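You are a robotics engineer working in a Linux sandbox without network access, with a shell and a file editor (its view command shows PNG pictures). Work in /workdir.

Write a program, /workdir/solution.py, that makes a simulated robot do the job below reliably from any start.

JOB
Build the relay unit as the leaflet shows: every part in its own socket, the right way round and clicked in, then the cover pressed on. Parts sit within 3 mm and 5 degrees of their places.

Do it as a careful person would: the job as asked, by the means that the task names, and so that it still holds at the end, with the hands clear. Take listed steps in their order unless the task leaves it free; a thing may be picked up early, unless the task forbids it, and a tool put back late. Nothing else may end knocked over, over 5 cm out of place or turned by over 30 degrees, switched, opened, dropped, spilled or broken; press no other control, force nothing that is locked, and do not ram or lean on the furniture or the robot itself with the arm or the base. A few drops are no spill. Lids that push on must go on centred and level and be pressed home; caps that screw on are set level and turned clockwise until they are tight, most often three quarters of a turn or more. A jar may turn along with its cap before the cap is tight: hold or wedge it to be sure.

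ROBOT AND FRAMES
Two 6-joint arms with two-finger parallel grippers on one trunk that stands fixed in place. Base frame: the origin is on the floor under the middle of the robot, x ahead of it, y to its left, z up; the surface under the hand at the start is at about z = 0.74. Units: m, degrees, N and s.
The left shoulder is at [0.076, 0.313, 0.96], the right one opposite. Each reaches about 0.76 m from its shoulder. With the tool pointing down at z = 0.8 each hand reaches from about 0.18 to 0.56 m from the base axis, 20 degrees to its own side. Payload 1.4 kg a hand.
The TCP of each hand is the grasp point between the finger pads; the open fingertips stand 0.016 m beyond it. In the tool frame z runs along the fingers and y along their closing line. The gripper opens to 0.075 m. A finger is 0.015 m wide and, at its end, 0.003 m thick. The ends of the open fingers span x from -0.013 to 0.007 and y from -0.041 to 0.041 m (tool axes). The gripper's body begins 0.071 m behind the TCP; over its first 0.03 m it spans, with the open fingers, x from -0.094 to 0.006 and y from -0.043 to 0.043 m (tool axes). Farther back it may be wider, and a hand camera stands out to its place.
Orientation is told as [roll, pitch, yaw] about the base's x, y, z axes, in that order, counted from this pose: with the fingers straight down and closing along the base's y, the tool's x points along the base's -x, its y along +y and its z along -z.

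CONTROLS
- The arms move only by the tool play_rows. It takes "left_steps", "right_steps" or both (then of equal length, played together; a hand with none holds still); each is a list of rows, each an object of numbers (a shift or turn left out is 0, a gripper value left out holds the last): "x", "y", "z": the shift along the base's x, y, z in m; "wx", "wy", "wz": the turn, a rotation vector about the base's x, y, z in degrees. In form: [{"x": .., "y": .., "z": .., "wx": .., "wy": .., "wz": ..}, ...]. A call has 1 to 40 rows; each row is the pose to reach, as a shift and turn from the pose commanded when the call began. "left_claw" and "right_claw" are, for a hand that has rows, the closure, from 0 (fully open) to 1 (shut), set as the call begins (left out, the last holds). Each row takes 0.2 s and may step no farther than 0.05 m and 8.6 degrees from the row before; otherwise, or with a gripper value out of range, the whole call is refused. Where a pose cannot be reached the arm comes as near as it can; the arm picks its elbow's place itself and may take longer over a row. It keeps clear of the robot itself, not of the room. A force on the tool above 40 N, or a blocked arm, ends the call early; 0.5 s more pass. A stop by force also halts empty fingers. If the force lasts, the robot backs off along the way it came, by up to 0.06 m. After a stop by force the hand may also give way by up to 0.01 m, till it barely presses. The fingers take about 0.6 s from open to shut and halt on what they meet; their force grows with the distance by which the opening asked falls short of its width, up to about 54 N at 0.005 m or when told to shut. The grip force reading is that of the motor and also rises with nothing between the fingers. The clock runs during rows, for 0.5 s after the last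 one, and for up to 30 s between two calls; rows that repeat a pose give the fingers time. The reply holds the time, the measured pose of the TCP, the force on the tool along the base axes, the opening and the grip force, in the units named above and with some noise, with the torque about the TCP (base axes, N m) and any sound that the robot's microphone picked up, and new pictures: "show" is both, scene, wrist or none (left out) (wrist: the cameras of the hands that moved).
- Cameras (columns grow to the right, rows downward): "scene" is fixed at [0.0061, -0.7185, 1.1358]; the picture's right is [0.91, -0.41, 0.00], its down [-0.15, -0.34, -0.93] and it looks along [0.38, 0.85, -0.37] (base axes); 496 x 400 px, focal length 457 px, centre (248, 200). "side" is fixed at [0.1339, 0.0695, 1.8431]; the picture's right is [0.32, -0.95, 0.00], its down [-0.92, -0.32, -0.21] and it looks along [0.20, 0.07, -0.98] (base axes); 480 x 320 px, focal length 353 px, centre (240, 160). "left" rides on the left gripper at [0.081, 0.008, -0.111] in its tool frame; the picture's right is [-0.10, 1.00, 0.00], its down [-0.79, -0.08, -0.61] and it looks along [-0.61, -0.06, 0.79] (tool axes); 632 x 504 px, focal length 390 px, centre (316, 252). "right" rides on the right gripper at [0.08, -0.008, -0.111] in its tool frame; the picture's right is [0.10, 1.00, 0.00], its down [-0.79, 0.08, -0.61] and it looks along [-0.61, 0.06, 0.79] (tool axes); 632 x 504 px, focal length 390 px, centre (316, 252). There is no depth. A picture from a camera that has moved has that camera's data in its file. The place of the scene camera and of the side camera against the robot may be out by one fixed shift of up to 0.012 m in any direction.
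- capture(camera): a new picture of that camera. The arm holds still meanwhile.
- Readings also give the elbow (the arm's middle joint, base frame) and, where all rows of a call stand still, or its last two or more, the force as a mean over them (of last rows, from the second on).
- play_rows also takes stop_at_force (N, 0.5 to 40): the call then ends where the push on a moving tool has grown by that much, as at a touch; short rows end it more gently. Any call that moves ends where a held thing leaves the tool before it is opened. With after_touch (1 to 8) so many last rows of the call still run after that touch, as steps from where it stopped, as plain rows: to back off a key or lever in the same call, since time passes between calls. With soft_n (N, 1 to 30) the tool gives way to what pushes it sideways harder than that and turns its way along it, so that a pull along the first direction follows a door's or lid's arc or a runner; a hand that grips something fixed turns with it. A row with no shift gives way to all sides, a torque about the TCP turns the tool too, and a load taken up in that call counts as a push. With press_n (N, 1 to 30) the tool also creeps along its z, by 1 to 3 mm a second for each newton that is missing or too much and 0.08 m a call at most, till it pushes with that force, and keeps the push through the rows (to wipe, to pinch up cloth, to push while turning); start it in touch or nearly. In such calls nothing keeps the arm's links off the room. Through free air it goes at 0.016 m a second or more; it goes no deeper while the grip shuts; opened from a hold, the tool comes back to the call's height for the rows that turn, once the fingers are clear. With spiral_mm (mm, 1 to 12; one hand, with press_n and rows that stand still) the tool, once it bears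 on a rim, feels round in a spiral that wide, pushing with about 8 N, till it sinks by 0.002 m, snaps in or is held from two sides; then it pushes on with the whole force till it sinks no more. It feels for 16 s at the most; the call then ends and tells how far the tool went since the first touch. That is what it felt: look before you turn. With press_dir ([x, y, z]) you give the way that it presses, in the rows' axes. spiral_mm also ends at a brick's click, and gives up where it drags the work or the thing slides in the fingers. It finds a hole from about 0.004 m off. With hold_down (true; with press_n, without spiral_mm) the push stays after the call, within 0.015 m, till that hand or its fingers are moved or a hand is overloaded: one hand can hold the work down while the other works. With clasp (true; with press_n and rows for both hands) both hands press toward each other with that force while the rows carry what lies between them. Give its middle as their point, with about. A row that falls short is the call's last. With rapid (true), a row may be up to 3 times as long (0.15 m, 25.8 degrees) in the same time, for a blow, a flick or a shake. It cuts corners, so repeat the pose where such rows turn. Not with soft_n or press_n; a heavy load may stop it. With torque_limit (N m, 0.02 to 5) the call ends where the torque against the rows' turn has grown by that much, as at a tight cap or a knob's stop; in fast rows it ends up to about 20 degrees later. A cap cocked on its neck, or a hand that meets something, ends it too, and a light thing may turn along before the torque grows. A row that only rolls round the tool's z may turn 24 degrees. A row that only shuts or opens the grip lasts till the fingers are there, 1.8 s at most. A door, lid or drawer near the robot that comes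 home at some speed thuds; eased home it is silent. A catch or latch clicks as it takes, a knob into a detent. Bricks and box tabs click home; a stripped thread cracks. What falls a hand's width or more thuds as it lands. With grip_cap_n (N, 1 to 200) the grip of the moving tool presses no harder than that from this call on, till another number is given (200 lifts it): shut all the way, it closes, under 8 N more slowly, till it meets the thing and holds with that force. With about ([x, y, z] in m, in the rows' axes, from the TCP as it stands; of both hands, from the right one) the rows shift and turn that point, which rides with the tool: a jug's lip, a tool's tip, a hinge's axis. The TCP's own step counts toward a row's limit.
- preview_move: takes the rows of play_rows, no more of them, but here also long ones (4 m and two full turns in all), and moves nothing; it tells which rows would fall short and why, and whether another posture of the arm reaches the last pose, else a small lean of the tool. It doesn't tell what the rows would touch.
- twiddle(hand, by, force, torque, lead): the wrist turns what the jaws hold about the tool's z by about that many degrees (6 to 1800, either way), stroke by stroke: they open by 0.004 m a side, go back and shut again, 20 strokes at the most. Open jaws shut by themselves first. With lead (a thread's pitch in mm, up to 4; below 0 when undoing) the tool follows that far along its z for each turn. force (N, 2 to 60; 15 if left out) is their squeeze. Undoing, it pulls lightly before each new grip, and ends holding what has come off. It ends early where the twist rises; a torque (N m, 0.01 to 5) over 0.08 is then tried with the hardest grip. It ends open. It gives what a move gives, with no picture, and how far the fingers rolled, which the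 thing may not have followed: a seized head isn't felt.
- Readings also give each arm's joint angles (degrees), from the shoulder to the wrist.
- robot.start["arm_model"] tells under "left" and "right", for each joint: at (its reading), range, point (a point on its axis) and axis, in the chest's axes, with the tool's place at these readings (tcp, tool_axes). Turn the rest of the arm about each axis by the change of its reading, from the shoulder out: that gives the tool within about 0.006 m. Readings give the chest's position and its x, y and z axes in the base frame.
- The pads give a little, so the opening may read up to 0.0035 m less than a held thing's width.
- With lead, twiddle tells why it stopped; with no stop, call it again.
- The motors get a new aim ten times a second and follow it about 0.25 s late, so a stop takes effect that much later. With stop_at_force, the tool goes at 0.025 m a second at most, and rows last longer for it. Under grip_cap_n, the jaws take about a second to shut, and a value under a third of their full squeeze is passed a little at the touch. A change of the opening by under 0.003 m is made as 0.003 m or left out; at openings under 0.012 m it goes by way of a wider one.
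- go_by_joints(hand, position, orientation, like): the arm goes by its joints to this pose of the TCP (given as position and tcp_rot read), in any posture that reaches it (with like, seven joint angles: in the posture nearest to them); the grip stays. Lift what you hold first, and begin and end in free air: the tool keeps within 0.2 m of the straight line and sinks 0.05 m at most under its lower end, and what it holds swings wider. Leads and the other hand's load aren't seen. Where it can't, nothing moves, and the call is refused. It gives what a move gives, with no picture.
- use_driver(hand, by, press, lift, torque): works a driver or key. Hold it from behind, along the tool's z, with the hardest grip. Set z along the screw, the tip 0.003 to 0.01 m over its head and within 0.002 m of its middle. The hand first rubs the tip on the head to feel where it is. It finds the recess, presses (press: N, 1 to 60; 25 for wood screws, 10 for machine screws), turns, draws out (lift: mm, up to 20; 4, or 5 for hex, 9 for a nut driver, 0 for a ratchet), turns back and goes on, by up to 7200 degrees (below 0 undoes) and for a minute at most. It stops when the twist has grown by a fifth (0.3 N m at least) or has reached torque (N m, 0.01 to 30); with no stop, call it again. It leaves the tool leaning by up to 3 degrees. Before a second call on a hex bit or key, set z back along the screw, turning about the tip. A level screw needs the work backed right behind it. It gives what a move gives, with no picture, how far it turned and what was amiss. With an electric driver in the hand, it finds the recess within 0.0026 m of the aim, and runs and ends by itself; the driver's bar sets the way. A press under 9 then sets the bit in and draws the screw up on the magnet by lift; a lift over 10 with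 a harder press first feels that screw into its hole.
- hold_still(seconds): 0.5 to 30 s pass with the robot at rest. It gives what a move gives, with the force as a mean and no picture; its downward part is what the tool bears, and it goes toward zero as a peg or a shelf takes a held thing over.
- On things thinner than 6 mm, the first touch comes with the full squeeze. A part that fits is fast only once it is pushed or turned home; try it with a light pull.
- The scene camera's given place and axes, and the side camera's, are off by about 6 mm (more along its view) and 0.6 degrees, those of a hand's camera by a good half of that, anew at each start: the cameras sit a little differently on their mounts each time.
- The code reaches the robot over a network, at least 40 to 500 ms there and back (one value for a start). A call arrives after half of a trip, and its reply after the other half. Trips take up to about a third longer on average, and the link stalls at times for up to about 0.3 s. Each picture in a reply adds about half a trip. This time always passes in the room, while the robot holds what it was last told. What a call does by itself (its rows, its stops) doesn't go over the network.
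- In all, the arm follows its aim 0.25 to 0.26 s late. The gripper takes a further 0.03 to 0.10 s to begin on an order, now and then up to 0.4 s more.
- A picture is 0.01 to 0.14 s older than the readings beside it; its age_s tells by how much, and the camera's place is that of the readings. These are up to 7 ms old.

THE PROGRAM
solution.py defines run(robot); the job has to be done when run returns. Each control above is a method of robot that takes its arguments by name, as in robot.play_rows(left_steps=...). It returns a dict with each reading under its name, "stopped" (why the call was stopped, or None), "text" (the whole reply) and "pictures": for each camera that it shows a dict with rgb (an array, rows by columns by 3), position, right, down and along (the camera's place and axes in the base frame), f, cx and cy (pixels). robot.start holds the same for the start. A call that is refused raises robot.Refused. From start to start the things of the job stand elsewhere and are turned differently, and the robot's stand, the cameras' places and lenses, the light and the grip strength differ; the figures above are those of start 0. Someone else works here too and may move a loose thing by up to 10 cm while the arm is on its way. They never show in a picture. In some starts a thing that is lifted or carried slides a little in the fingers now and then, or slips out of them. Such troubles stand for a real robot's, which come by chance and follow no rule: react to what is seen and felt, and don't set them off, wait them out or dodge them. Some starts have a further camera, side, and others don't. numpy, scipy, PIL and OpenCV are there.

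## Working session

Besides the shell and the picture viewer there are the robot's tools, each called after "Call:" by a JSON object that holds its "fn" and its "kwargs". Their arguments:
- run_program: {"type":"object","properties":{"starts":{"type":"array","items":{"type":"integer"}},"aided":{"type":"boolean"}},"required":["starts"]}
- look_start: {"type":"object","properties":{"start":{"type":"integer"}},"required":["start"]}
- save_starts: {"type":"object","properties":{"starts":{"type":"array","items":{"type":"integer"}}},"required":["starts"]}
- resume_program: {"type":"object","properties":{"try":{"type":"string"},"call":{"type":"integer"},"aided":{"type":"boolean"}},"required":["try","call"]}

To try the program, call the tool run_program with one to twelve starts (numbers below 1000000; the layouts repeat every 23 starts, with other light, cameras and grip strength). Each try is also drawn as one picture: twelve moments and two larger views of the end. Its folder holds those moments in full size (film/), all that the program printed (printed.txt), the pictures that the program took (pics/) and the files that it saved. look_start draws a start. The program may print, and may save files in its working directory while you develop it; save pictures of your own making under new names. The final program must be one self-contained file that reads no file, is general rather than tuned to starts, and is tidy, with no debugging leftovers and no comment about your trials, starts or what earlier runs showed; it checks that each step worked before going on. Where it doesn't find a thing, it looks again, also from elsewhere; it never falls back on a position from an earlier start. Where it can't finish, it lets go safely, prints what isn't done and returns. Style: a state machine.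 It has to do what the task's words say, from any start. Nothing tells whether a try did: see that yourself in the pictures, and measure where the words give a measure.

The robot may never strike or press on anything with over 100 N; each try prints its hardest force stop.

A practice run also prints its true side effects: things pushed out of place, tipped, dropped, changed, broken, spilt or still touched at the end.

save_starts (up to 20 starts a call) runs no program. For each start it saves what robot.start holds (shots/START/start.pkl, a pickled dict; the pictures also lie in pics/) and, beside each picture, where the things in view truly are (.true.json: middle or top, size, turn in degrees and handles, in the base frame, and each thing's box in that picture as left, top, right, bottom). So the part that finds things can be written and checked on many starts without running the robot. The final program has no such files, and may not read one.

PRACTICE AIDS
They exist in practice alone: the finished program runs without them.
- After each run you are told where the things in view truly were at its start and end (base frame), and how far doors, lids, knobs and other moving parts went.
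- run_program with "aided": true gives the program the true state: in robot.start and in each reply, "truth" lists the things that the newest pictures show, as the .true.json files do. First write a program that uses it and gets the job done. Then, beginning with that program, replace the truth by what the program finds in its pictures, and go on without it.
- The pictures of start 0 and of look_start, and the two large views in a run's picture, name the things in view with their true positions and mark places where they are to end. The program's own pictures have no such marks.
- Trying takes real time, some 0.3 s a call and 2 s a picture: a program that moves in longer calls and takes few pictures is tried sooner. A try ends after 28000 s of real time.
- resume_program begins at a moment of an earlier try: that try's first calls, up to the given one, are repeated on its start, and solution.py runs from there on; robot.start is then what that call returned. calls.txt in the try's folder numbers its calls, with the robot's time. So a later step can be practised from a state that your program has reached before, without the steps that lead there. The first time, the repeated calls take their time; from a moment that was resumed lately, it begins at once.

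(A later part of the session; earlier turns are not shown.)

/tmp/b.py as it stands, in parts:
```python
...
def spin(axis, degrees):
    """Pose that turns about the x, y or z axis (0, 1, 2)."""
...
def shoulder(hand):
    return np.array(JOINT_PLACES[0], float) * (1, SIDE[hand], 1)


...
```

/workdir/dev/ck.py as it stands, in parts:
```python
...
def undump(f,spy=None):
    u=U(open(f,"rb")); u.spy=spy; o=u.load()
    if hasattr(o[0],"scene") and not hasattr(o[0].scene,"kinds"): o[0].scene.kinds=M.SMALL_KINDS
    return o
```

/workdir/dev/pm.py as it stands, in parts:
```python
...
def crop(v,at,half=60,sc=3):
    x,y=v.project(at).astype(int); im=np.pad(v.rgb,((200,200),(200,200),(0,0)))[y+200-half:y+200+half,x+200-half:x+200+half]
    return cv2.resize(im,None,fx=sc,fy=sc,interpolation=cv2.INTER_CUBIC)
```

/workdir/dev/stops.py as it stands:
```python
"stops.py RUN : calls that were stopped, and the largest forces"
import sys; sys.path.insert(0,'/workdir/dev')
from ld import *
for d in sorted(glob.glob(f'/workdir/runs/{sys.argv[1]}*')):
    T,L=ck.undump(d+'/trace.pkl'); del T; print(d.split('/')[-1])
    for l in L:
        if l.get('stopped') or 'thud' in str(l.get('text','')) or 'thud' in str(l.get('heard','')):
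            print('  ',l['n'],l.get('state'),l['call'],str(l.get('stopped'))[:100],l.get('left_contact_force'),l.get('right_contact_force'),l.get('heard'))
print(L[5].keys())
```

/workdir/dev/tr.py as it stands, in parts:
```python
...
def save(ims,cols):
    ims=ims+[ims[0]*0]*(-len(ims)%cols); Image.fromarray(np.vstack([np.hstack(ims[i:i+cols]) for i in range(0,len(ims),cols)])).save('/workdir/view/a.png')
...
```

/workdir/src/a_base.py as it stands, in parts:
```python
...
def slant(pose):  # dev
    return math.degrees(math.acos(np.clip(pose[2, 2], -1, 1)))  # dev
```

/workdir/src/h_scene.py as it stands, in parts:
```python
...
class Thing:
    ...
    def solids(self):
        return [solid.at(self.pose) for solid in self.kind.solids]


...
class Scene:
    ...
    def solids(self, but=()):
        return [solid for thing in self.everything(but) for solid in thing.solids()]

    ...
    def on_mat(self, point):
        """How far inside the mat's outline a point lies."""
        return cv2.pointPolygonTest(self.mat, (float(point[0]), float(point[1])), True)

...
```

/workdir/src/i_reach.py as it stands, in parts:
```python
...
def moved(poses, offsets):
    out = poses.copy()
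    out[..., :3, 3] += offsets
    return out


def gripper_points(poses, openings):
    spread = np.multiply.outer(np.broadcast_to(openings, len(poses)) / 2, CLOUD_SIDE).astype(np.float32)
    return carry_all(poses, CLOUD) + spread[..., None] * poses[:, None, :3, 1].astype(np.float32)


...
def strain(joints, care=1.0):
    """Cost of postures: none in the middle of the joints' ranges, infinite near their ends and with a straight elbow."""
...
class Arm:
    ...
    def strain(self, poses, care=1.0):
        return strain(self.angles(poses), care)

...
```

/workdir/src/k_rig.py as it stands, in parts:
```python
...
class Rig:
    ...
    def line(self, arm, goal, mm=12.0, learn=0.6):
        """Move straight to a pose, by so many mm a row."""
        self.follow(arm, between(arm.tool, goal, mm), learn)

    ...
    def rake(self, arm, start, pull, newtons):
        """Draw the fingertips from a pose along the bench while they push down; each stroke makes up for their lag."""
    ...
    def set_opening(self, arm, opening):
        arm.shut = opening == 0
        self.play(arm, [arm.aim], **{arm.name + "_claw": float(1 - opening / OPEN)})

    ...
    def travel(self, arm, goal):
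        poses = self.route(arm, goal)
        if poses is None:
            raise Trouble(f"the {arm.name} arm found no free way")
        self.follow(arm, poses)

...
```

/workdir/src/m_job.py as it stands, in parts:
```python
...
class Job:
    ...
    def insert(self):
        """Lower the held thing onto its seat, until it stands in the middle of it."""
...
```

```bash
cd /workdir; grep -n -B1 -A6 'PALM\b *=\|^FINGER' src/*.py | head -60; grep -n -A14 'def fuse\|^def relay' src/c_models.py | head -60; cat dev/stub.py; cat dev/res.sh; ls dev
```

```text
src/c_models.py-18-# Cross-sections of a finger from its tip back: z, front x, back x, inner y, outer y (tool frame, y from the pad).
src/c_models.py:19:FINGER = np.array([
src/c_models.py-20-    (16.0, 6.5, -3.4, 0.5, 1.3), (14.5, 7.5, -4.3, 0.3, 2.7), (7.8, 8.2, -10.1, 0.3, 3.5), (-2.4, 8.1, -19.2, 0.3, 5.4),
src/c_models.py-21-    (-12.5, 8.1, -28.3, 1.0, 7.2), (-24.7, 8.2, -39.4, 1.7, 12.1), (-36.9, 8.0, -52.1, 2.2, 17.4),
src/c_models.py-22-    (-49.1, 7.8, -69.4, 2.2, 22.7), (-57.3, 8.6, -86.6, 3.0, 24.5), (-63.3, 8.0, -93.4, 3.0, 23.5)])
src/c_models.py-23-OPEN = 75.0
src/c_models.py-24-
src/c_models.py-25-
--
src/c_models.py-220-
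src/c_models.py:221:PALM = palm_shape()
src/c_models.py-222-NEST = Kind("nest", nest_shape(), [box(239.8, 169.9, 0, 10), box(208.8, 138.7, 10, 19)]
src/c_models.py-223-            + fence((192, 122.1), (184.5, 114.5), 19, 30))
src/c_models.py-224-TRAY_COLUMNS = (-72, -24, 24, 72)
src/c_models.py-225-LEFT_TRAY = tray_kind("left tray", 210.4, [rect(14.2, 30, x, -28, 3.9) for x in TRAY_COLUMNS] + [
src/c_models.py-226-    rect(29.4, 5.4, -45, 29), rect(17.4, 5.4, -49, 43), disc(2.4, 33.5, 36), disc(2.4, 56.5, 36)])
src/c_models.py-227-RIGHT_TRAY = tray_kind("right tray", 210.4, [rect(15.5, 2.4, x, -31) for x in TRAY_COLUMNS]
99:def relay_shape(colour):
100-    shape = Shape()
101-    shape.prism(rect(12.45, 28.6, cut=3.6), 0, 8.4, "black")
102-    shape.block(13.1, 29.25, 7.35, 30.65, 1.0, colour)
103-    shape.prism(rect(8.8, 6.9, 0, -9.1), 30.65, 32, "white")
104-    shape.patch(rect(4.85, 8.9, 0, 3), 30.65, "black")
105-    for side, y in itertools.product((-1, 1), (-9.0, 1.0, 8.0)):
106-        shape.patch(rect(6.35, 3.4, -side * 3.6, y), 6.23, "metal", spin(1, 90 * side))
107-    return shape.done()
108-
109-
110:def fuse_shape(colour):
111-    shape = Shape()
112-    shape.prism(rect(18.0, 4.5), 6.55, 17.5, colour)
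113-    shape.prism(rect(18.8, 5.1), 17.5, 18.9, colour)
114-    for x in (-4.7, 4.7):
115-        shape.prism(rect(5.1, 0.7, x), 0, 6.55, "metal")
116-    return shape.done()
117-
118-
119-def block_shape():
120-    shape = Shape()
121-    shape.prism(rect(15.0, 8.0, 0, 1.0, 2.45), 0, 6.3, "green")
122-    shape.block(15.7, 13.7, 6.3, 18.6, 0.55, "green")
123-    for x in (-5, 0, 5):
124-        shape.patch(disc(2.2, x, 2.6), 18.6, "metal")
--
184:def relay_kind(colour):
185-    whole, body = box(13.1, 29.3, 0, 32), box(13.1, 29.3, 7.35, 30.65)
186-    grips = [(0, body), (1, body), (2, box(12.4, 24, 0, 32, 0, -2))]
187-    return Kind(colour + " relay", relay_shape(colour), [whole], grips, colour, (0, 2, 3, 4, 5), 6.9, 7.0)
188-
189-
190:def fuse_kind(colour):
191-    body = box(18.8, 4.8, 6.55, 18.9)
192-    grips = [(0, body), (1, body), (2, box(14.5, 3.4, 0, 18.9))]
193-    return Kind(colour + " fuse", fuse_shape(colour), [body, box(14.5, 0.8, 0, 6.55)], grips, colour, (2, 4), 6.4, 1.4, True)
194-
195-
196-def block_kind():
197-    body, plug = box(15.7, 13.7, 6.3, 18.7), box(15, 8, 0, 6.3, 0, 1)
198-    grips = [(0, body), (1, body), (2, box(15, 8, 0, 18.7, 0, 1))]
199-    return Kind("terminal block", block_shape(), [body, plug], grips, "green", range(6), 5.9, 0.3)
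200-
201-
202-def sink_kind():
203-    body = box(32, 20, 4, 20)
204-    return Kind("heat sink", sink_shape(), [body, box(27.2, 4.2, 0, 4)], [(0, body), (1, body)], "fin", range(1, 6), 4.1, 0.0, True)
import sys; sys.path.insert(0,'/workdir/dev')
import devrun
def run(robot): devrun.run(robot,limit=2200)
#!/bin/bash
# res.sh RUN_startS call state [until-expr]
cat > /workdir/solution.py <<P
import sys; sys.path.insert(0,'/workdir/dev')
import devrun
def run(robot): devrun.run(robot,resume='/workdir/runs/$1/ck/$2_$3.pkl',limit=2400,until=lambda job,name: ${4:-False})
P
ls /workdir/runs/$1/ck/$2_$3.pkl
__pycache__
a.txt
b.txt
bias.py
build.py
built_v1.py
built_v2.py
built_v3.py
cal6_0.pkl
cal6_1.pkl
cal6_10.pkl
cal6_11.pkl
cal6_2.pkl
cal6_3.pkl
cal6_4.pkl
cal6_5.pkl
cal6_6.pkl
cal6_7.pkl
cal6_8.pkl
cal6_9.pkl
cal7_1.pkl
cal7_4.pkl
cal7_8.pkl
chk.py
ck.py
conv.py
crops.py
cv0.py
cv1.py
devrun.py
dl.py
drags.py
e1.py
e2.py
ed.py
errfit.py
ev.py
f.txt
finger.npy
fuses.pkl
g.pkl
gauge.py
hz.py
id_block.pkl
k0.py
kin.py
ld.py
lg.py
mfit.py
normal.py
off.py
ortho.py
par_block.json
par_board.json
par_fing.json
par_fuse.json
par_lf.json
par_lt.json
par_nest.json
par_radio.json
par_relay.json
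par_rs.json
par_rt.json
parts.py
pb.pkl
pf.pkl
ph.py
pin.py
pm.py
pn.pkl
pp.pkl
pv.py
q.txt
r.txt
res.sh
s.txt
sc_0.pkl
sc_1.pkl
sc_10.pkl
sc_11.pkl
sc_2.pkl
sc_3.pkl
sc_4.pkl
sc_5.pkl
sc_6.pkl
sc_7.pkl
sc_8.pkl
sc_9.pkl
scp_0.pkl
scp_1.pkl
scp_10.pkl
scp_11.pkl
scp_2.pkl
scp_3.pkl
scp_4.pkl
scp_5.pkl
scp_6.pkl
scp_7.pkl
scp_8.pkl
scp_9.pkl
sl.sh
st.py
stiff.pkl
stops.py
stub.py
sv.py
t1.py
t10.py
t11.py
t12.py
t13.py
t14.py
t17.py
t18.py
t19.py
t2.py
t20.py
t21.py
t22.py
t23.py
t24.py
t25.py
t26.py
t27.py
t28.py
t29.py
t3.py
t30.py
t31.py
t32.py
t33.py
t34.py
t35.py
t36.py
t37.py
t38.py
t39.py
t4.py
t40.py
t41.py
t5.py
t50.py
t51.py
t52.py
t53.py
t54.py
t55.py
t56.py
t6.py
t60.py
t7.py
t8.py
t9.py
tl.py
tr.py
trays.py
truthset.pkl
truthset.py
tt.py
```

View /workdir/runs/058_start308/film/10_674s.png

```text
The path /workdir/runs/058_start308/film/10_674s.png does not exist. Please provide a valid path.
```

```bash
cd /workdir; ls runs/058_start308/film; sed -n 1,400p src/h_scene.py | grep -n 'def \|^class \|^[A-Z_]* ='
```

```text
00_0s.png
01_36s.png
02_86s.png
03_136s.png
04_205s.png
05_296s.png
06_469s.png
07_651s.png
08_859s.png
09_1016s.png
10_1201s.png
11_1364s.png
6:BENCH = [box(3000, 3000, TABLE - 200, TABLE)]
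7:TRUNK = [box(360, 890, 835, 920, 4), box(90, 90, 895, 1000, 60, 300), box(90, 90, 895, 1000, 60, -300)]
8:FURNITURE = BENCH + TRUNK
11:def turned(kind, pose, rot):
17:def levelled(kind, pose, stands):
23:class Thing:
24:    def __init__(self, kind, pose):
29:    def middle(self):
32:    def solids(self):
36:class Part(Thing):
39:    def __init__(self, guesses):
43:    def settle(self, guesses):
56:def balance(view):
67:def sight_room(point, view, solids):
73:class Scene:
78:    def __init__(self):
83:    def everything(self, but=()):
86:    def shapes(self, but=()):
89:    def shapes_near(self, thing):
94:    def solids(self, but=()):
97:    def forget(self, thing):
101:    def expect(self, kinds):
111:    def floors(self, points):
118:    def floor(self, point):
121:    def place_views(self, views):
126:    def recalibrate(self, views):
132:    def sight(self, view, name, mm, tries):
142:    def add_fixture(self, kind, pose):
146:    def find_nest(self, views, hand):
164:    def find_fixtures(self, views):
189:    def trays_near(self, point):
194:    def follow_tray(tray, view):
207:    def find_tray(self, tray, view):
216:    def replace(self, kind, pose):
223:    def find_board(self, views):
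236:    def find_cover(self, views):
249:    def on_mat(self, point):
253:    def blobs(self, view, but=()):
279:    def evidence(self, view, middle, radius, but):
282:    def identify(self, view, colour, point, closely, but=()):
304:    def find_parts(self, view, centre, radius, closely):
327:    def hint(self, colour):
333:    def review(self, part, view):
346:    def confirm(self, part, view):
355:    def refresh(self, view):
367:    def rest(self, thing, view):
```

View /workdir/runs/058_start308/film.png

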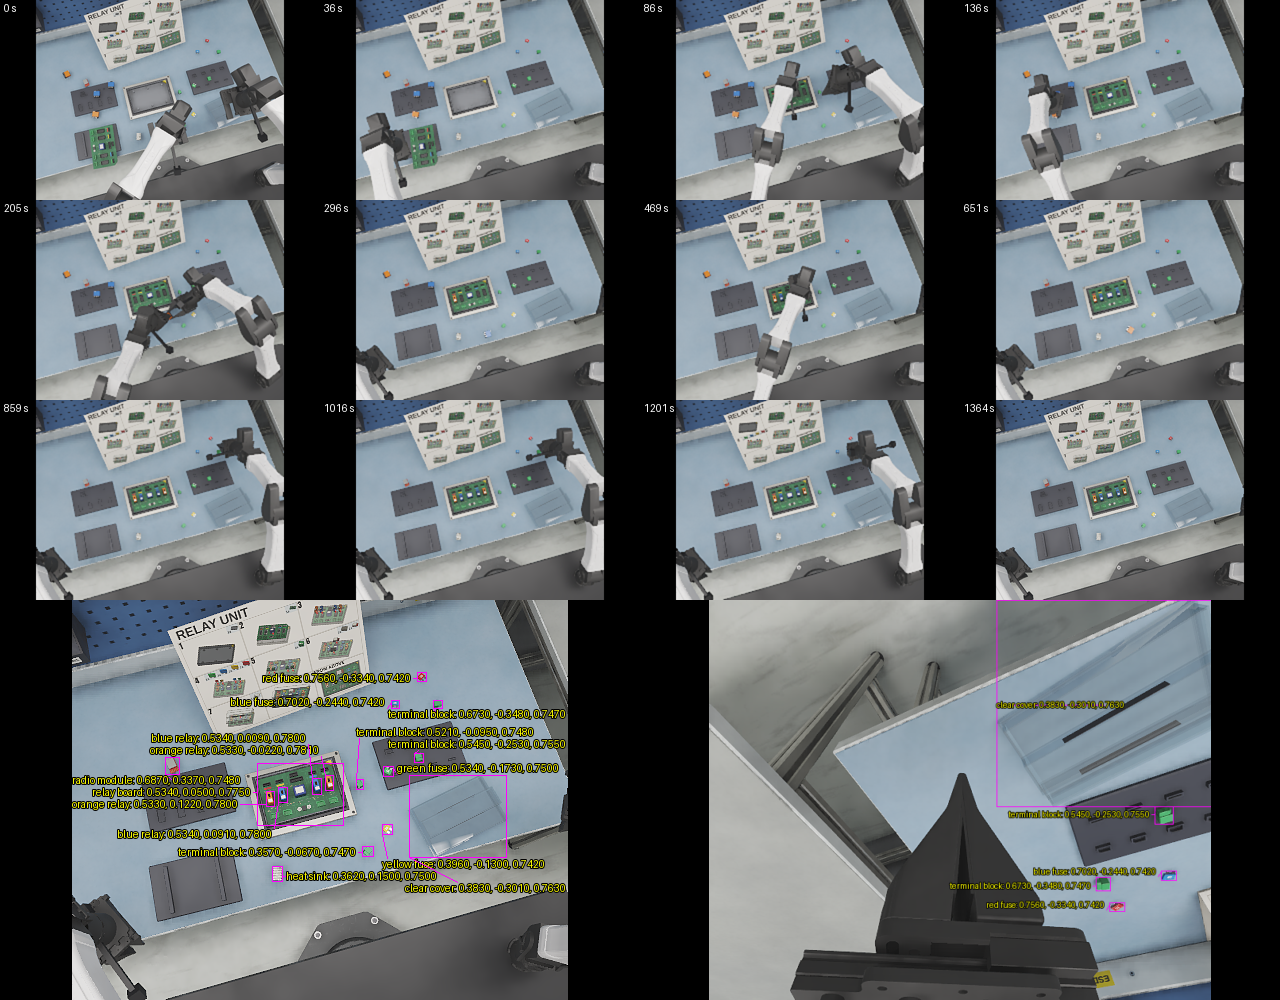

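```bash
cd /workdir; grep -n -A10 'def palm_shape' src/c_models.py; sed -n 20,125p src/h_scene.py; sed -n 249,252p src/h_scene.py; grep -n 'TABLE *=' src/*.py; grep -n -A22 'def clearance' src/*.py
```

```text
35:def palm_shape():
36-    shape = Shape()
37-    shape.prism(rect(102, 130, -41), -93, -59, "finger")
38-    return shape.done(shaded=False)
39-
40-
41-def nest_shape():
42-    """The housing in its nest; the origin is under its middle, and its key is at +x +y."""
43-    shape, plate = Shape(), rect(239.8, 169.9)
44-    shape.loft([(grow(plate, -1.9), 0), (plate, 1.9), (plate, 8.1), (grow(plate, -1.9), 10)], "plate")
45-    for x, y in itertools.product((-112.1, 112.1), (-77.1, 77.1)):
    return turned(kind, pose, turn(unit(np.cross(up, UP)) * math.acos(min(1, up[2]))))


class Thing:
    def __init__(self, kind, pose):
        self.kind, self.pose = kind, pose
        self.in_hand = False

    @property
    def middle(self):
        return carry(self.pose, self.kind.shape.middle)

    def solids(self):
        return [solid.at(self.pose) for solid in self.kind.solids]


class Part(Thing):
    """A small part, with all the guesses that may still explain it."""

    def __init__(self, guesses):
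        super().__init__(None, None)
        self.settle(guesses)

    def settle(self, guesses):
        self.guesses = []
        for guess in sorted(guesses, key=lambda guess: -guess.score):
            if all(not guess.same(other) for other in self.guesses):
                self.guesses.append(guess)
        best = self.guesses[0]
        self.guesses = [guess for guess in self.guesses[:6] if guess.score > best.score - 900]
        self.kind, self.pose = best.kind, best.pose
        self.lead = min([best.score - guess.score for guess in self.guesses[1:]], default=900)
        self.mistakable = any(guess.kind is not best.kind and guess.score > best.score - 200 for guess in self.guesses)
        self.plausible = best.quality > 0.6 and best.latest > (230 if best.kind is SINK else 0)


def balance(view):
    """Set a view's colour gain from the mat in it; tell whether it showed enough of the mat."""
    colours = view.smooth[::4, ::4][view.free()[::4, ::4] > 0]
    red, green, blue = colours.T
    colours = colours[(blue > 1.08 * red) & (blue < 1.7 * red) & (green > 100)]
    if len(colours) > 1500:
        gain = np.median(colours, 0) / MAT
        view.gain = gain / math.sqrt(gain.mean())
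    return len(colours) > 1500


def sight_room(point, view, solids):
    """How far solids stay from the line between a camera and a point."""
    ray = view.pose[:3, 3] - point
    return clearance((point + unit(ray) * np.arange(6, np.linalg.norm(ray), 3)[:, None])[None], 0.0, solids, 5.0)[0]


class Scene:
    """The fixtures on the bench and the loose things, as far as they are known."""

    TRAYS = ((LEFT_TRAY, 70, 283), (RIGHT_TRAY, 65, -278))

    def __init__(self):
        self.calibration = Calibration()
        self.fixtures, self.things, self.last_seen, self.hints, self.mat = {}, [], {}, [], None
        self.kinds = SMALL_KINDS

    def everything(self, but=()):
        return [thing for thing in [*self.fixtures.values(), *self.things] if thing not in but]

    def shapes(self, but=()):
        return [(thing.kind.shape, thing.pose) for thing in self.everything(but)]

    def shapes_near(self, thing):
        """Those that may hide some of a thing."""
        return [(other.kind.shape, other.pose) for other in self.everything([thing]) if other.kind is not LEAFLET
                and np.linalg.norm(other.middle - thing.middle) < max(thing.kind.radius, other.kind.radius * thing.in_hand) + 30]

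    def solids(self, but=()):
        return [solid for thing in self.everything(but) for solid in thing.solids()]

    def forget(self, thing):
        self.last_seen[thing.kind.colour or thing.kind] = thing.middle
        self.things = [other for other in self.things if other is not thing]

    def expect(self, kinds):
        """Note which kinds are still loose; a part that was taken for any other gets its next best guess."""
        self.kinds = [kind for kind in SMALL_KINDS if kind in kinds]
        for part in [thing for thing in self.things if thing.kind.small and thing.kind not in kinds]:
            guesses = [guess for guess in part.guesses if guess.kind in kinds]
            if guesses:
                part.settle(guesses)
            else:
                self.forget(part)

    def floors(self, points):
        """Height of what a part would lie on at each point."""
        heights = np.arange(TABLE + 60, TABLE - 0.1, -0.5)
        lines = (points[:, None] * (1, 1, 0) + heights[:, None] * UP).reshape(-1, 1, 3)
        solids = BENCH + self.solids([thing for thing in self.things if thing.kind.small])
        return heights[(clearance(lines, 0.0, solids, 1.0).reshape(len(points), -1) < 0.01).argmax(1)]

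    def floor(self, point):
        return self.floors(point[None])[0]

    def place_views(self, views):
        for view in views:
            view.tool = self.calibration.true_pose(view.hand, view.joints)
            view.pose = view.tool @ inverse(view.mount)

    def on_mat(self, point):
        """How far inside the mat's outline a point lies."""
        return cv2.pointPolygonTest(self.mat, (float(point[0]), float(point[1])), True)

src/a_base.py:21:TABLE = 740.0
src/e_arm.py:96:    ON_TABLE = np.diag([30.0, 30.0, 1.0, 0.1, 0.1, 10.0] * STEP_UNITS)
src/b_shape.py:139:def clearance(points, slack, solids, far=15.0):
src/b_shape.py-140-    """For each set of points: how far the nearest, less its slack, stays from the solids (far at the most)."""
src/b_shape.py-141-    count, size = points.shape[:2]
src/b_shape.py-142-    flat, slack = points.reshape(-1, 3), np.broadcast_to(slack, (count, size)).ravel()
src/b_shape.py-143-    least = np.full(count, far)
src/b_shape.py-144-    lows, highs = np.ascontiguousarray(flat.T - (slack + far)), np.ascontiguousarray(flat.T + (slack + far))
src/b_shape.py-145-    low, high = lows.min(1, initial=1e9), highs.max(1, initial=-1e9)
src/b_shape.py-146-    for solid in solids:
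src/b_shape.py-147-        if (solid.low < high).all() and (solid.high > low).all():
src/b_shape.py-148-            near = np.nonzero((lows[0] < solid.high[0]) & (highs[0] > solid.low[0]) & (lows[2] < solid.high[2]))[0]
src/b_shape.py-149-            near = near[(lows[1, near] < solid.high[1]) & (highs[1, near] > solid.low[1])]
src/b_shape.py-150-            np.minimum.at(least, near // size, solid.distance(flat[near]) - slack[near])
src/b_shape.py-151-    return least
```

```bash
cd /workdir; ls runs/056_start262/ck | sort -n | head -5; cat > dev/x1.py <<'E'
import sys; sys.path.insert(0,'/workdir/dev'); import devrun
from m_job import *
def pose_at(arm,tip,tilt,roll):
    x,y,_=tip-shoulder(arm.name)
    t=(spin(2,math.degrees(math.atan2(y,x)))@spin(1,180-tilt)@spin(2,roll))[None]
    t=moved(t,-np.c_[(t[:,:3,:3]@TIP)[:,:2],gripper_points(t,0)[:,CLOUD[:,2]>12,2].min(1)])
    return moved(t,tip)[0]
def spot(job,tilts,rolls):
    best=(-99,)
    for arm in job.arms.values():
        for az in range(-40,41,4):
            for r in range(560,700,20):
                tip=np.r_[shoulder(arm.name)[:2]+r*spin(2,az)[:2,0],TABLE]
                if job.scene.on_mat(tip)<15 or job.scene.on_mat(shoulder(arm.name)+(r-150)*spin(2,az)[:3,0])<50: continue
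                ps=np.array([pose_at(arm,tip,t,ro) for t in tilts for ro in rolls])
                if not np.isfinite(arm.strain(ps,0.5)).all(): continue
                room=arm.room(ps,0,job.scene.solids(),40).min()
                if room>best[0]: best=(room,arm,tip)
    return best
def hook(job):
    rig=job.rig; out=open('x.txt','w')
    for roll,tilts in ((90,range(44,69,3)),(-90,range(47,69,3)),(112,range(36,61,4)),(50,range(38,61,4))):
        room,arm,tip=spot(job,tilts,[roll]); print('roll',roll,room,arm.name,tip,file=out,flush=True)
        rig.set_opening(arm,0)
        rig.travel(arm,moved(pose_at(arm,tip,tilts[0],roll),40*UP))
        for t in tilts:
            p=pose_at(arm,tip,t,roll)
            try:
                rig.line(arm,moved(p,32*UP),8); rig.line(arm,moved(p,3*UP),4,0.0)
                rig.rake(arm,moved(p,-1*UP),np.array([-1.,0,0]),3.0)
            except Trouble as e: print(e,file=out)
            tl=arm.tool; low=gripper_points(tl[None],0)[0]
            print(t,'tilt %.1f tip %.1f body %.1f'%(180-slant(tl),low[CLOUD[:,2]>12,2].min()-TABLE,low[CLOUD[:,2]<-50,2].min()-TABLE),arm.force,file=out,flush=True)
            rig.line(arm,moved(p,32*UP),8)
        rig.line(arm,moved(pose_at(arm,tip,45,roll),60*UP),8)
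    raise SystemExit
E
cat > /tmp/t.py <<'E'
import sys; sys.path.insert(0,'/workdir/dev'); import ck,x1,glob
f=sorted(glob.glob('/workdir/runs/056_start262/ck/*_choose.pkl'),key=lambda f:int(f.split('/')[-1].split('_')[0]))[0]; print(f)
job,_,_=ck.undump(f)
for roll,tilts in ((90,range(44,69,3)),(-90,range(47,69,3)),(112,range(36,61,4)),(50,range(38,61,4))):
    b=x1.spot(job,tilts,[roll]); print(b[0],b[1].name,b[2])
E
python /tmp/t.py
```

```text
0_survey.pkl
32_choose.pkl
32_inspect.pkl
34_pick.pkl
48_hold.pkl
/workdir/runs/056_start262/ck/32_choose.pkl
40 left [561.6 664.4 740. ]
40 left [619.7 649.7 740. ]
40 left [619.7 649.7 740. ]
40 left [589.8 581.7 740. ]
```

```bash
cd /workdir; cat > solution.py <<'E'
import sys; sys.path.insert(0,'/workdir/dev')
import devrun,x1
def run(robot):
    try: devrun.run(robot,resume='/workdir/runs/056_start262/ck/32_choose.pkl',hook=x1.hook)
    except SystemExit: pass
E
```

```text
(no output)
```

Call:
{"fn": "resume_program", "kwargs": {"try": "056_start262", "call": 32, "aided": true}}

```text
start 262: the program ran to its end; ended at 384 s after 195 calls; force stops 3, the hardest at 40 N; side effects: none; picture: runs/059_start262/film.png
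truly, at the start (base frame, m): relay board middle [0.36, 0.32, 0.766], turned 175.0 degrees; orange relay middle [0.756, 0.422, 0.746], turned 103.0 degrees; red fuse middle [0.747, -0.31, 0.742], turned 60.0 degrees; terminal block middle [0.357, -0.067, 0.747], turned 33.0 degrees; blue relay middle [0.612, 0.296, 0.754], turned 166.0 degrees; yellow fuse middle [0.396, -0.13, 0.742], turned 127.0 degrees; terminal block middle [0.545, -0.253, 0.755], turned 90.0 degrees; blue relay middle [0.639, 0.219, 0.754], turned -158.0 degrees; blue fuse middle [0.702, -0.244, 0.742], turned 72.0 degrees; terminal block middle [0.673, -0.348, 0.747], turned 169.0 degrees; orange relay middle [0.516, 0.323, 0.751], turned 161.0 degrees; green fuse middle [0.534, -0.173, 0.75], turned -134.0 degrees; terminal block middle [0.521, -0.095, 0.748], turned 170.0 degrees; radio module middle [0.687, 0.337, 0.748], turned -170.0 degrees; heat sink middle [0.362, 0.15, 0.75], turned 163.0 degrees; clear cover middle [0.383, -0.301, 0.763], turned -79.0 degrees
truly, at the end (base frame, m): relay board middle [0.36, 0.32, 0.766], turned 175.0 degrees; orange relay middle [0.756, 0.422, 0.746], turned 103.0 degrees; red fuse middle [0.747, -0.31, 0.742], turned 60.0 degrees; terminal block middle [0.357, -0.067, 0.747], turned 33.0 degrees; blue relay middle [0.612, 0.296, 0.754], turned 166.0 degrees; terminal block middle [0.545, -0.253, 0.755], turned 90.0 degrees; blue relay middle [0.639, 0.219, 0.754], turned -158.0 degrees; blue fuse middle [0.702, -0.244, 0.742], turned 72.0 degrees; terminal block middle [0.673, -0.348, 0.747], turned 169.0 degrees; orange relay middle [0.516, 0.323, 0.751], turned 161.0 degrees; green fuse middle [0.534, -0.173, 0.75], turned -134.0 degrees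; terminal block middle [0.521, -0.095, 0.748], turned 170.0 degrees; radio module middle [0.687, 0.337, 0.748], turned -170.0 degrees; heat sink middle [0.362, 0.15, 0.75], turned 163.0 degrees; clear cover middle [0.383, -0.301, 0.763], turned -79.0 degrees; relay holder middle [0.598, 0.315, 0.746], turned -90.0 degrees
calls 227 troubles 0 left 16 100s
```

```bash
cd /workdir; cat runs/059*/x.txt
```

```text
roll 90 40 left [561.6 664.4 740. ]
44 tilt 43.3 tip 0.6 body 16.1 [ 0.1 -0.2  0.9]
47 tilt 47.4 tip 6.3 body 15.2 [ 0.2 -0.4 -0.3]
50 tilt 49.2 tip 1.9 body 7.8 [ 1.5  1.  -0.1]
53 tilt 52.4 tip 1.9 body 2.8 [ 0.5  0.7 -0.3]
56 tilt 56.1 tip 1.8 body -3.6 [ 1.5 -0.4 -0.5]
59 tilt 58.7 tip 1.8 body -7.7 [-0.4 -0.4  0.6]
62 tilt 61.7 tip 1.8 body -13.1 [ 0.5 -0.6  1. ]
65 tilt 65.4 tip 1.7 body -18.5 [0.5 0.1 0.2]
68 tilt 69.0 tip 5.8 body -19.9 [0.9 0.1 1.1]
roll -90 40 left [619.7 649.7 740. ]
47 tilt 46.8 tip 1.5 body 11.2 [0.2 0.3 0.5]
50 tilt 49.3 tip 2.0 body 7.5 [ 0.8  0.9 -1.1]
53 tilt 52.1 tip 2.0 body 3.4 [ 0.8 -0.3 -1.5]
56 tilt 55.4 tip 2.0 body -2.0 [ 1.4  1.4 -1.4]
59 tilt 58.4 tip 1.7 body -7.9 [-1.2 -1.9 -0.6]
62 tilt 61.8 tip 1.6 body -13.8 [ 1.3  1.  -0.2]
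65 tilt 64.5 tip 1.7 body -17.2 [ 0.9  0.9 -0.7]
68 tilt 68.8 tip 7.9 body -17.9 [-0.8 -1.3  1.6]
roll 112 40 left [619.7 649.7 740. ]
36 tilt 35.6 tip 1.3 body 11.5 [-1.5 -0.9  1. ]
40 tilt 39.3 tip 2.0 body 5.2 [ 0.6 -0.3  0.3]
44 tilt 41.9 tip 2.1 body 0.2 [ 0.2 -0.1  0.1]
48 tilt 46.7 tip 2.3 body -9.4 [ 0.5 -0.1 -0.6]
52 tilt 51.4 tip 2.4 body -18.3 [ 0.2 -0.2 -0.3]
56 tilt 56.3 tip 9.1 body -20.2 [ 1.7 -0.2 -0.3]
60 tilt 64.2 tip 22.7 body -20.0 [-0.6  0.   1.5]
roll 50 40 left [589.8 581.7 740. ]
38 tilt 36.3 tip 1.4 body 34.9 [0.7 0.5 0.3]
42 tilt 41.7 tip 1.9 body 24.2 [1.1 1.  0.3]
46 tilt 44.1 tip 2.0 body 19.0 [ 0.8 -0.3 -1. ]
50 tilt 49.4 tip 1.7 body 4.9 [-4.3 -2.7  2.3]
54 tilt 52.6 tip 2.0 body -2.2 [-0.6  0.2 -1.1]
58 tilt 57.4 tip 2.0 body -13.8 [-0.1 -0.7 -0.8]
```

```bash
cd /workdir; python dev/stops.py 059 | cut -c1-260 | head; grep -n -A22 '^class Solid' src/b_shape.py; ls runs/052_start242/ck/*drag* runs/052_start250/ck/*drag*; grep -n 'tray_kind' -A12 src/c_models.py | head -24
```

```text
059_start262
   43 None play_rows stopped in row 2 (left hand): the force on the tool passed its limit at 40 N (the readings are from  [-0.3, 0.0, -0.1] [-1.4, 0.3, -0.2] None
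   169 None play_rows stopped in row 2 (left hand): the force on the tool passed its limit at 40 N (the readings are from  [0.2, -0.1, -0.4] [0.1, -0.4, -0.1] None
   198 None play_rows stopped in row 2 (left hand): the force on the tool passed its limit at 40 N (the readings are from  [1.2, 1.3, -0.5] [0.9, -0.2, 0.8] None
dict_keys(['stopped', 'text', 'clock', 'left_position', 'left_tcp_rot', 'left_contact_force', 'left_ft_torque', 'left_opening', 'left_finger_force', 'left_joint angles', 'left_elbow', 'right_position', 'right_tcp_rot', 'right_contact_force', 'right_ft_torque',
95:class Solid:
96-    """A convex body for collision checks, given by the four corners of its foot and the four of its top."""
97-
98-    SIDES = np.array([(0, 3, 2, 1), (4, 5, 6, 7), (0, 1, 5, 4), (1, 2, 6, 5), (2, 3, 7, 6), (3, 0, 4, 7)])
99-
100-    def __init__(self, corners):
101-        self.corners = corners
102-        sides = corners[self.SIDES]
103-        self.normals = unit(np.cross(sides[:, 2] - sides[:, 0], sides[:, 3] - sides[:, 1]))
104-        self.offsets = (sides * self.normals[:, None]).sum(2).max(1)
105-        self.low, self.high = corners.min(0), corners.max(0)
106-
107-    def at(self, pose):
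108-        return Solid(carry(pose, self.corners))
109-
110-    def distance(self, points):
111-        """A lower bound of the distance of points from the body; inside it is below 0."""
112-        return (self.normals @ points.T - self.offsets[:, None]).max(0)
113-
114-    def skin(self, spacing):
115-        """Points on its surface."""
116-        counts = [math.ceil(max(np.linalg.norm(self.corners[a] - self.corners[b]) for a, b in pairs) / spacing) + 1
117-                  for pairs in (((0, 1), (4, 5)), ((0, 3), (4, 7)), ((0, 4), (2, 6)))]
runs/052_start242/ck/678_drag.pkl
runs/052_start250/ck/422_drag.pkl
runs/052_start250/ck/920_drag.pkl
runs/052_start250/ck/935_drag.pkl
178:def tray_kind(name, width, pockets=(), ribs=()):
179-    solids = [box(width, 130.4, 0, 8)] + [box(10, 110, 8, 16, x) for x in ribs]
180-    solids += [box(*np.ptp(bore, axis=0) + 4, 8, 11.5, *(bore.min(0) + bore.max(0)) / 2) for bore in pockets]
181-    return Kind(name, tray_shape(width, pockets, ribs), solids)
182-
183-
184-def relay_kind(colour):
185-    whole, body = box(13.1, 29.3, 0, 32), box(13.1, 29.3, 7.35, 30.65)
186-    grips = [(0, body), (1, body), (2, box(12.4, 24, 0, 32, 0, -2))]
187-    return Kind(colour + " relay", relay_shape(colour), [whole], grips, colour, (0, 2, 3, 4, 5), 6.9, 7.0)
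188-
189-
190-def fuse_kind(colour):
--
225:LEFT_TRAY = tray_kind("left tray", 210.4, [rect(14.2, 30, x, -28, 3.9) for x in TRAY_COLUMNS] + [
226-    rect(29.4, 5.4, -45, 29), rect(17.4, 5.4, -49, 43), disc(2.4, 33.5, 36), disc(2.4, 56.5, 36)])
227:RIGHT_TRAY = tray_kind("right tray", 210.4, [rect(15.5, 2.4, x, -31) for x in TRAY_COLUMNS]
228-                       + [rect(16.1, 9, x, 30, 2.8) for x in TRAY_COLUMNS])
229:REST = tray_kind("rest", 200.4, ribs=(-62, 62))
230-RELAYS = {colour: relay_kind(colour) for colour in ("orange", "blue")}
231-FUSES = {colour: fuse_kind(colour) for colour in FUSE_COLOURS}
232-BLOCK, SINK, RADIO, BOARD = block_kind(), sink_kind(), radio_kind(), board_kind()
233-COVER = Kind("cover", cover_shape(), [box(198, 128, 0, 28), box(191, 45.6, 28, 46)], [(1, box(100, 45.6, 30, 46))],
234-             depth=6.0, catch=2.6, symmetric=True)
```

```bash
cd /workdir; python - <<'E'
from PIL import Image
import glob
f=sorted(glob.glob('runs/058_start311/film/*.png')); print(f)
im=Image.open('runs/058_start311/film.png'); im.crop((0,600,640,1000)).resize((1024,640)).save('view/a.png')
E
sort runs/058_start311/printed.txt | uniq -c | sort -rn | head -5
```

```text
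['runs/058_start311/film/00_0s.png', 'runs/058_start311/film/01_48s.png', 'runs/058_start311/film/02_124s.png', 'runs/058_start311/film/03_215s.png', 'runs/058_start311/film/04_335s.png', 'runs/058_start311/film/05_522s.png', 'runs/058_start311/film/06_801s.png', 'runs/058_start311/film/07_990s.png', 'runs/058_start311/film/08_1221s.png', 'runs/058_start311/film/09_1503s.png', 'runs/058_start311/film/10_1849s.png', 'runs/058_start311/film/11_2213s.png']
     28 drag: there is no way to take the terminal block
      1 Not done: terminal block, heat sink, radio module, cover
```

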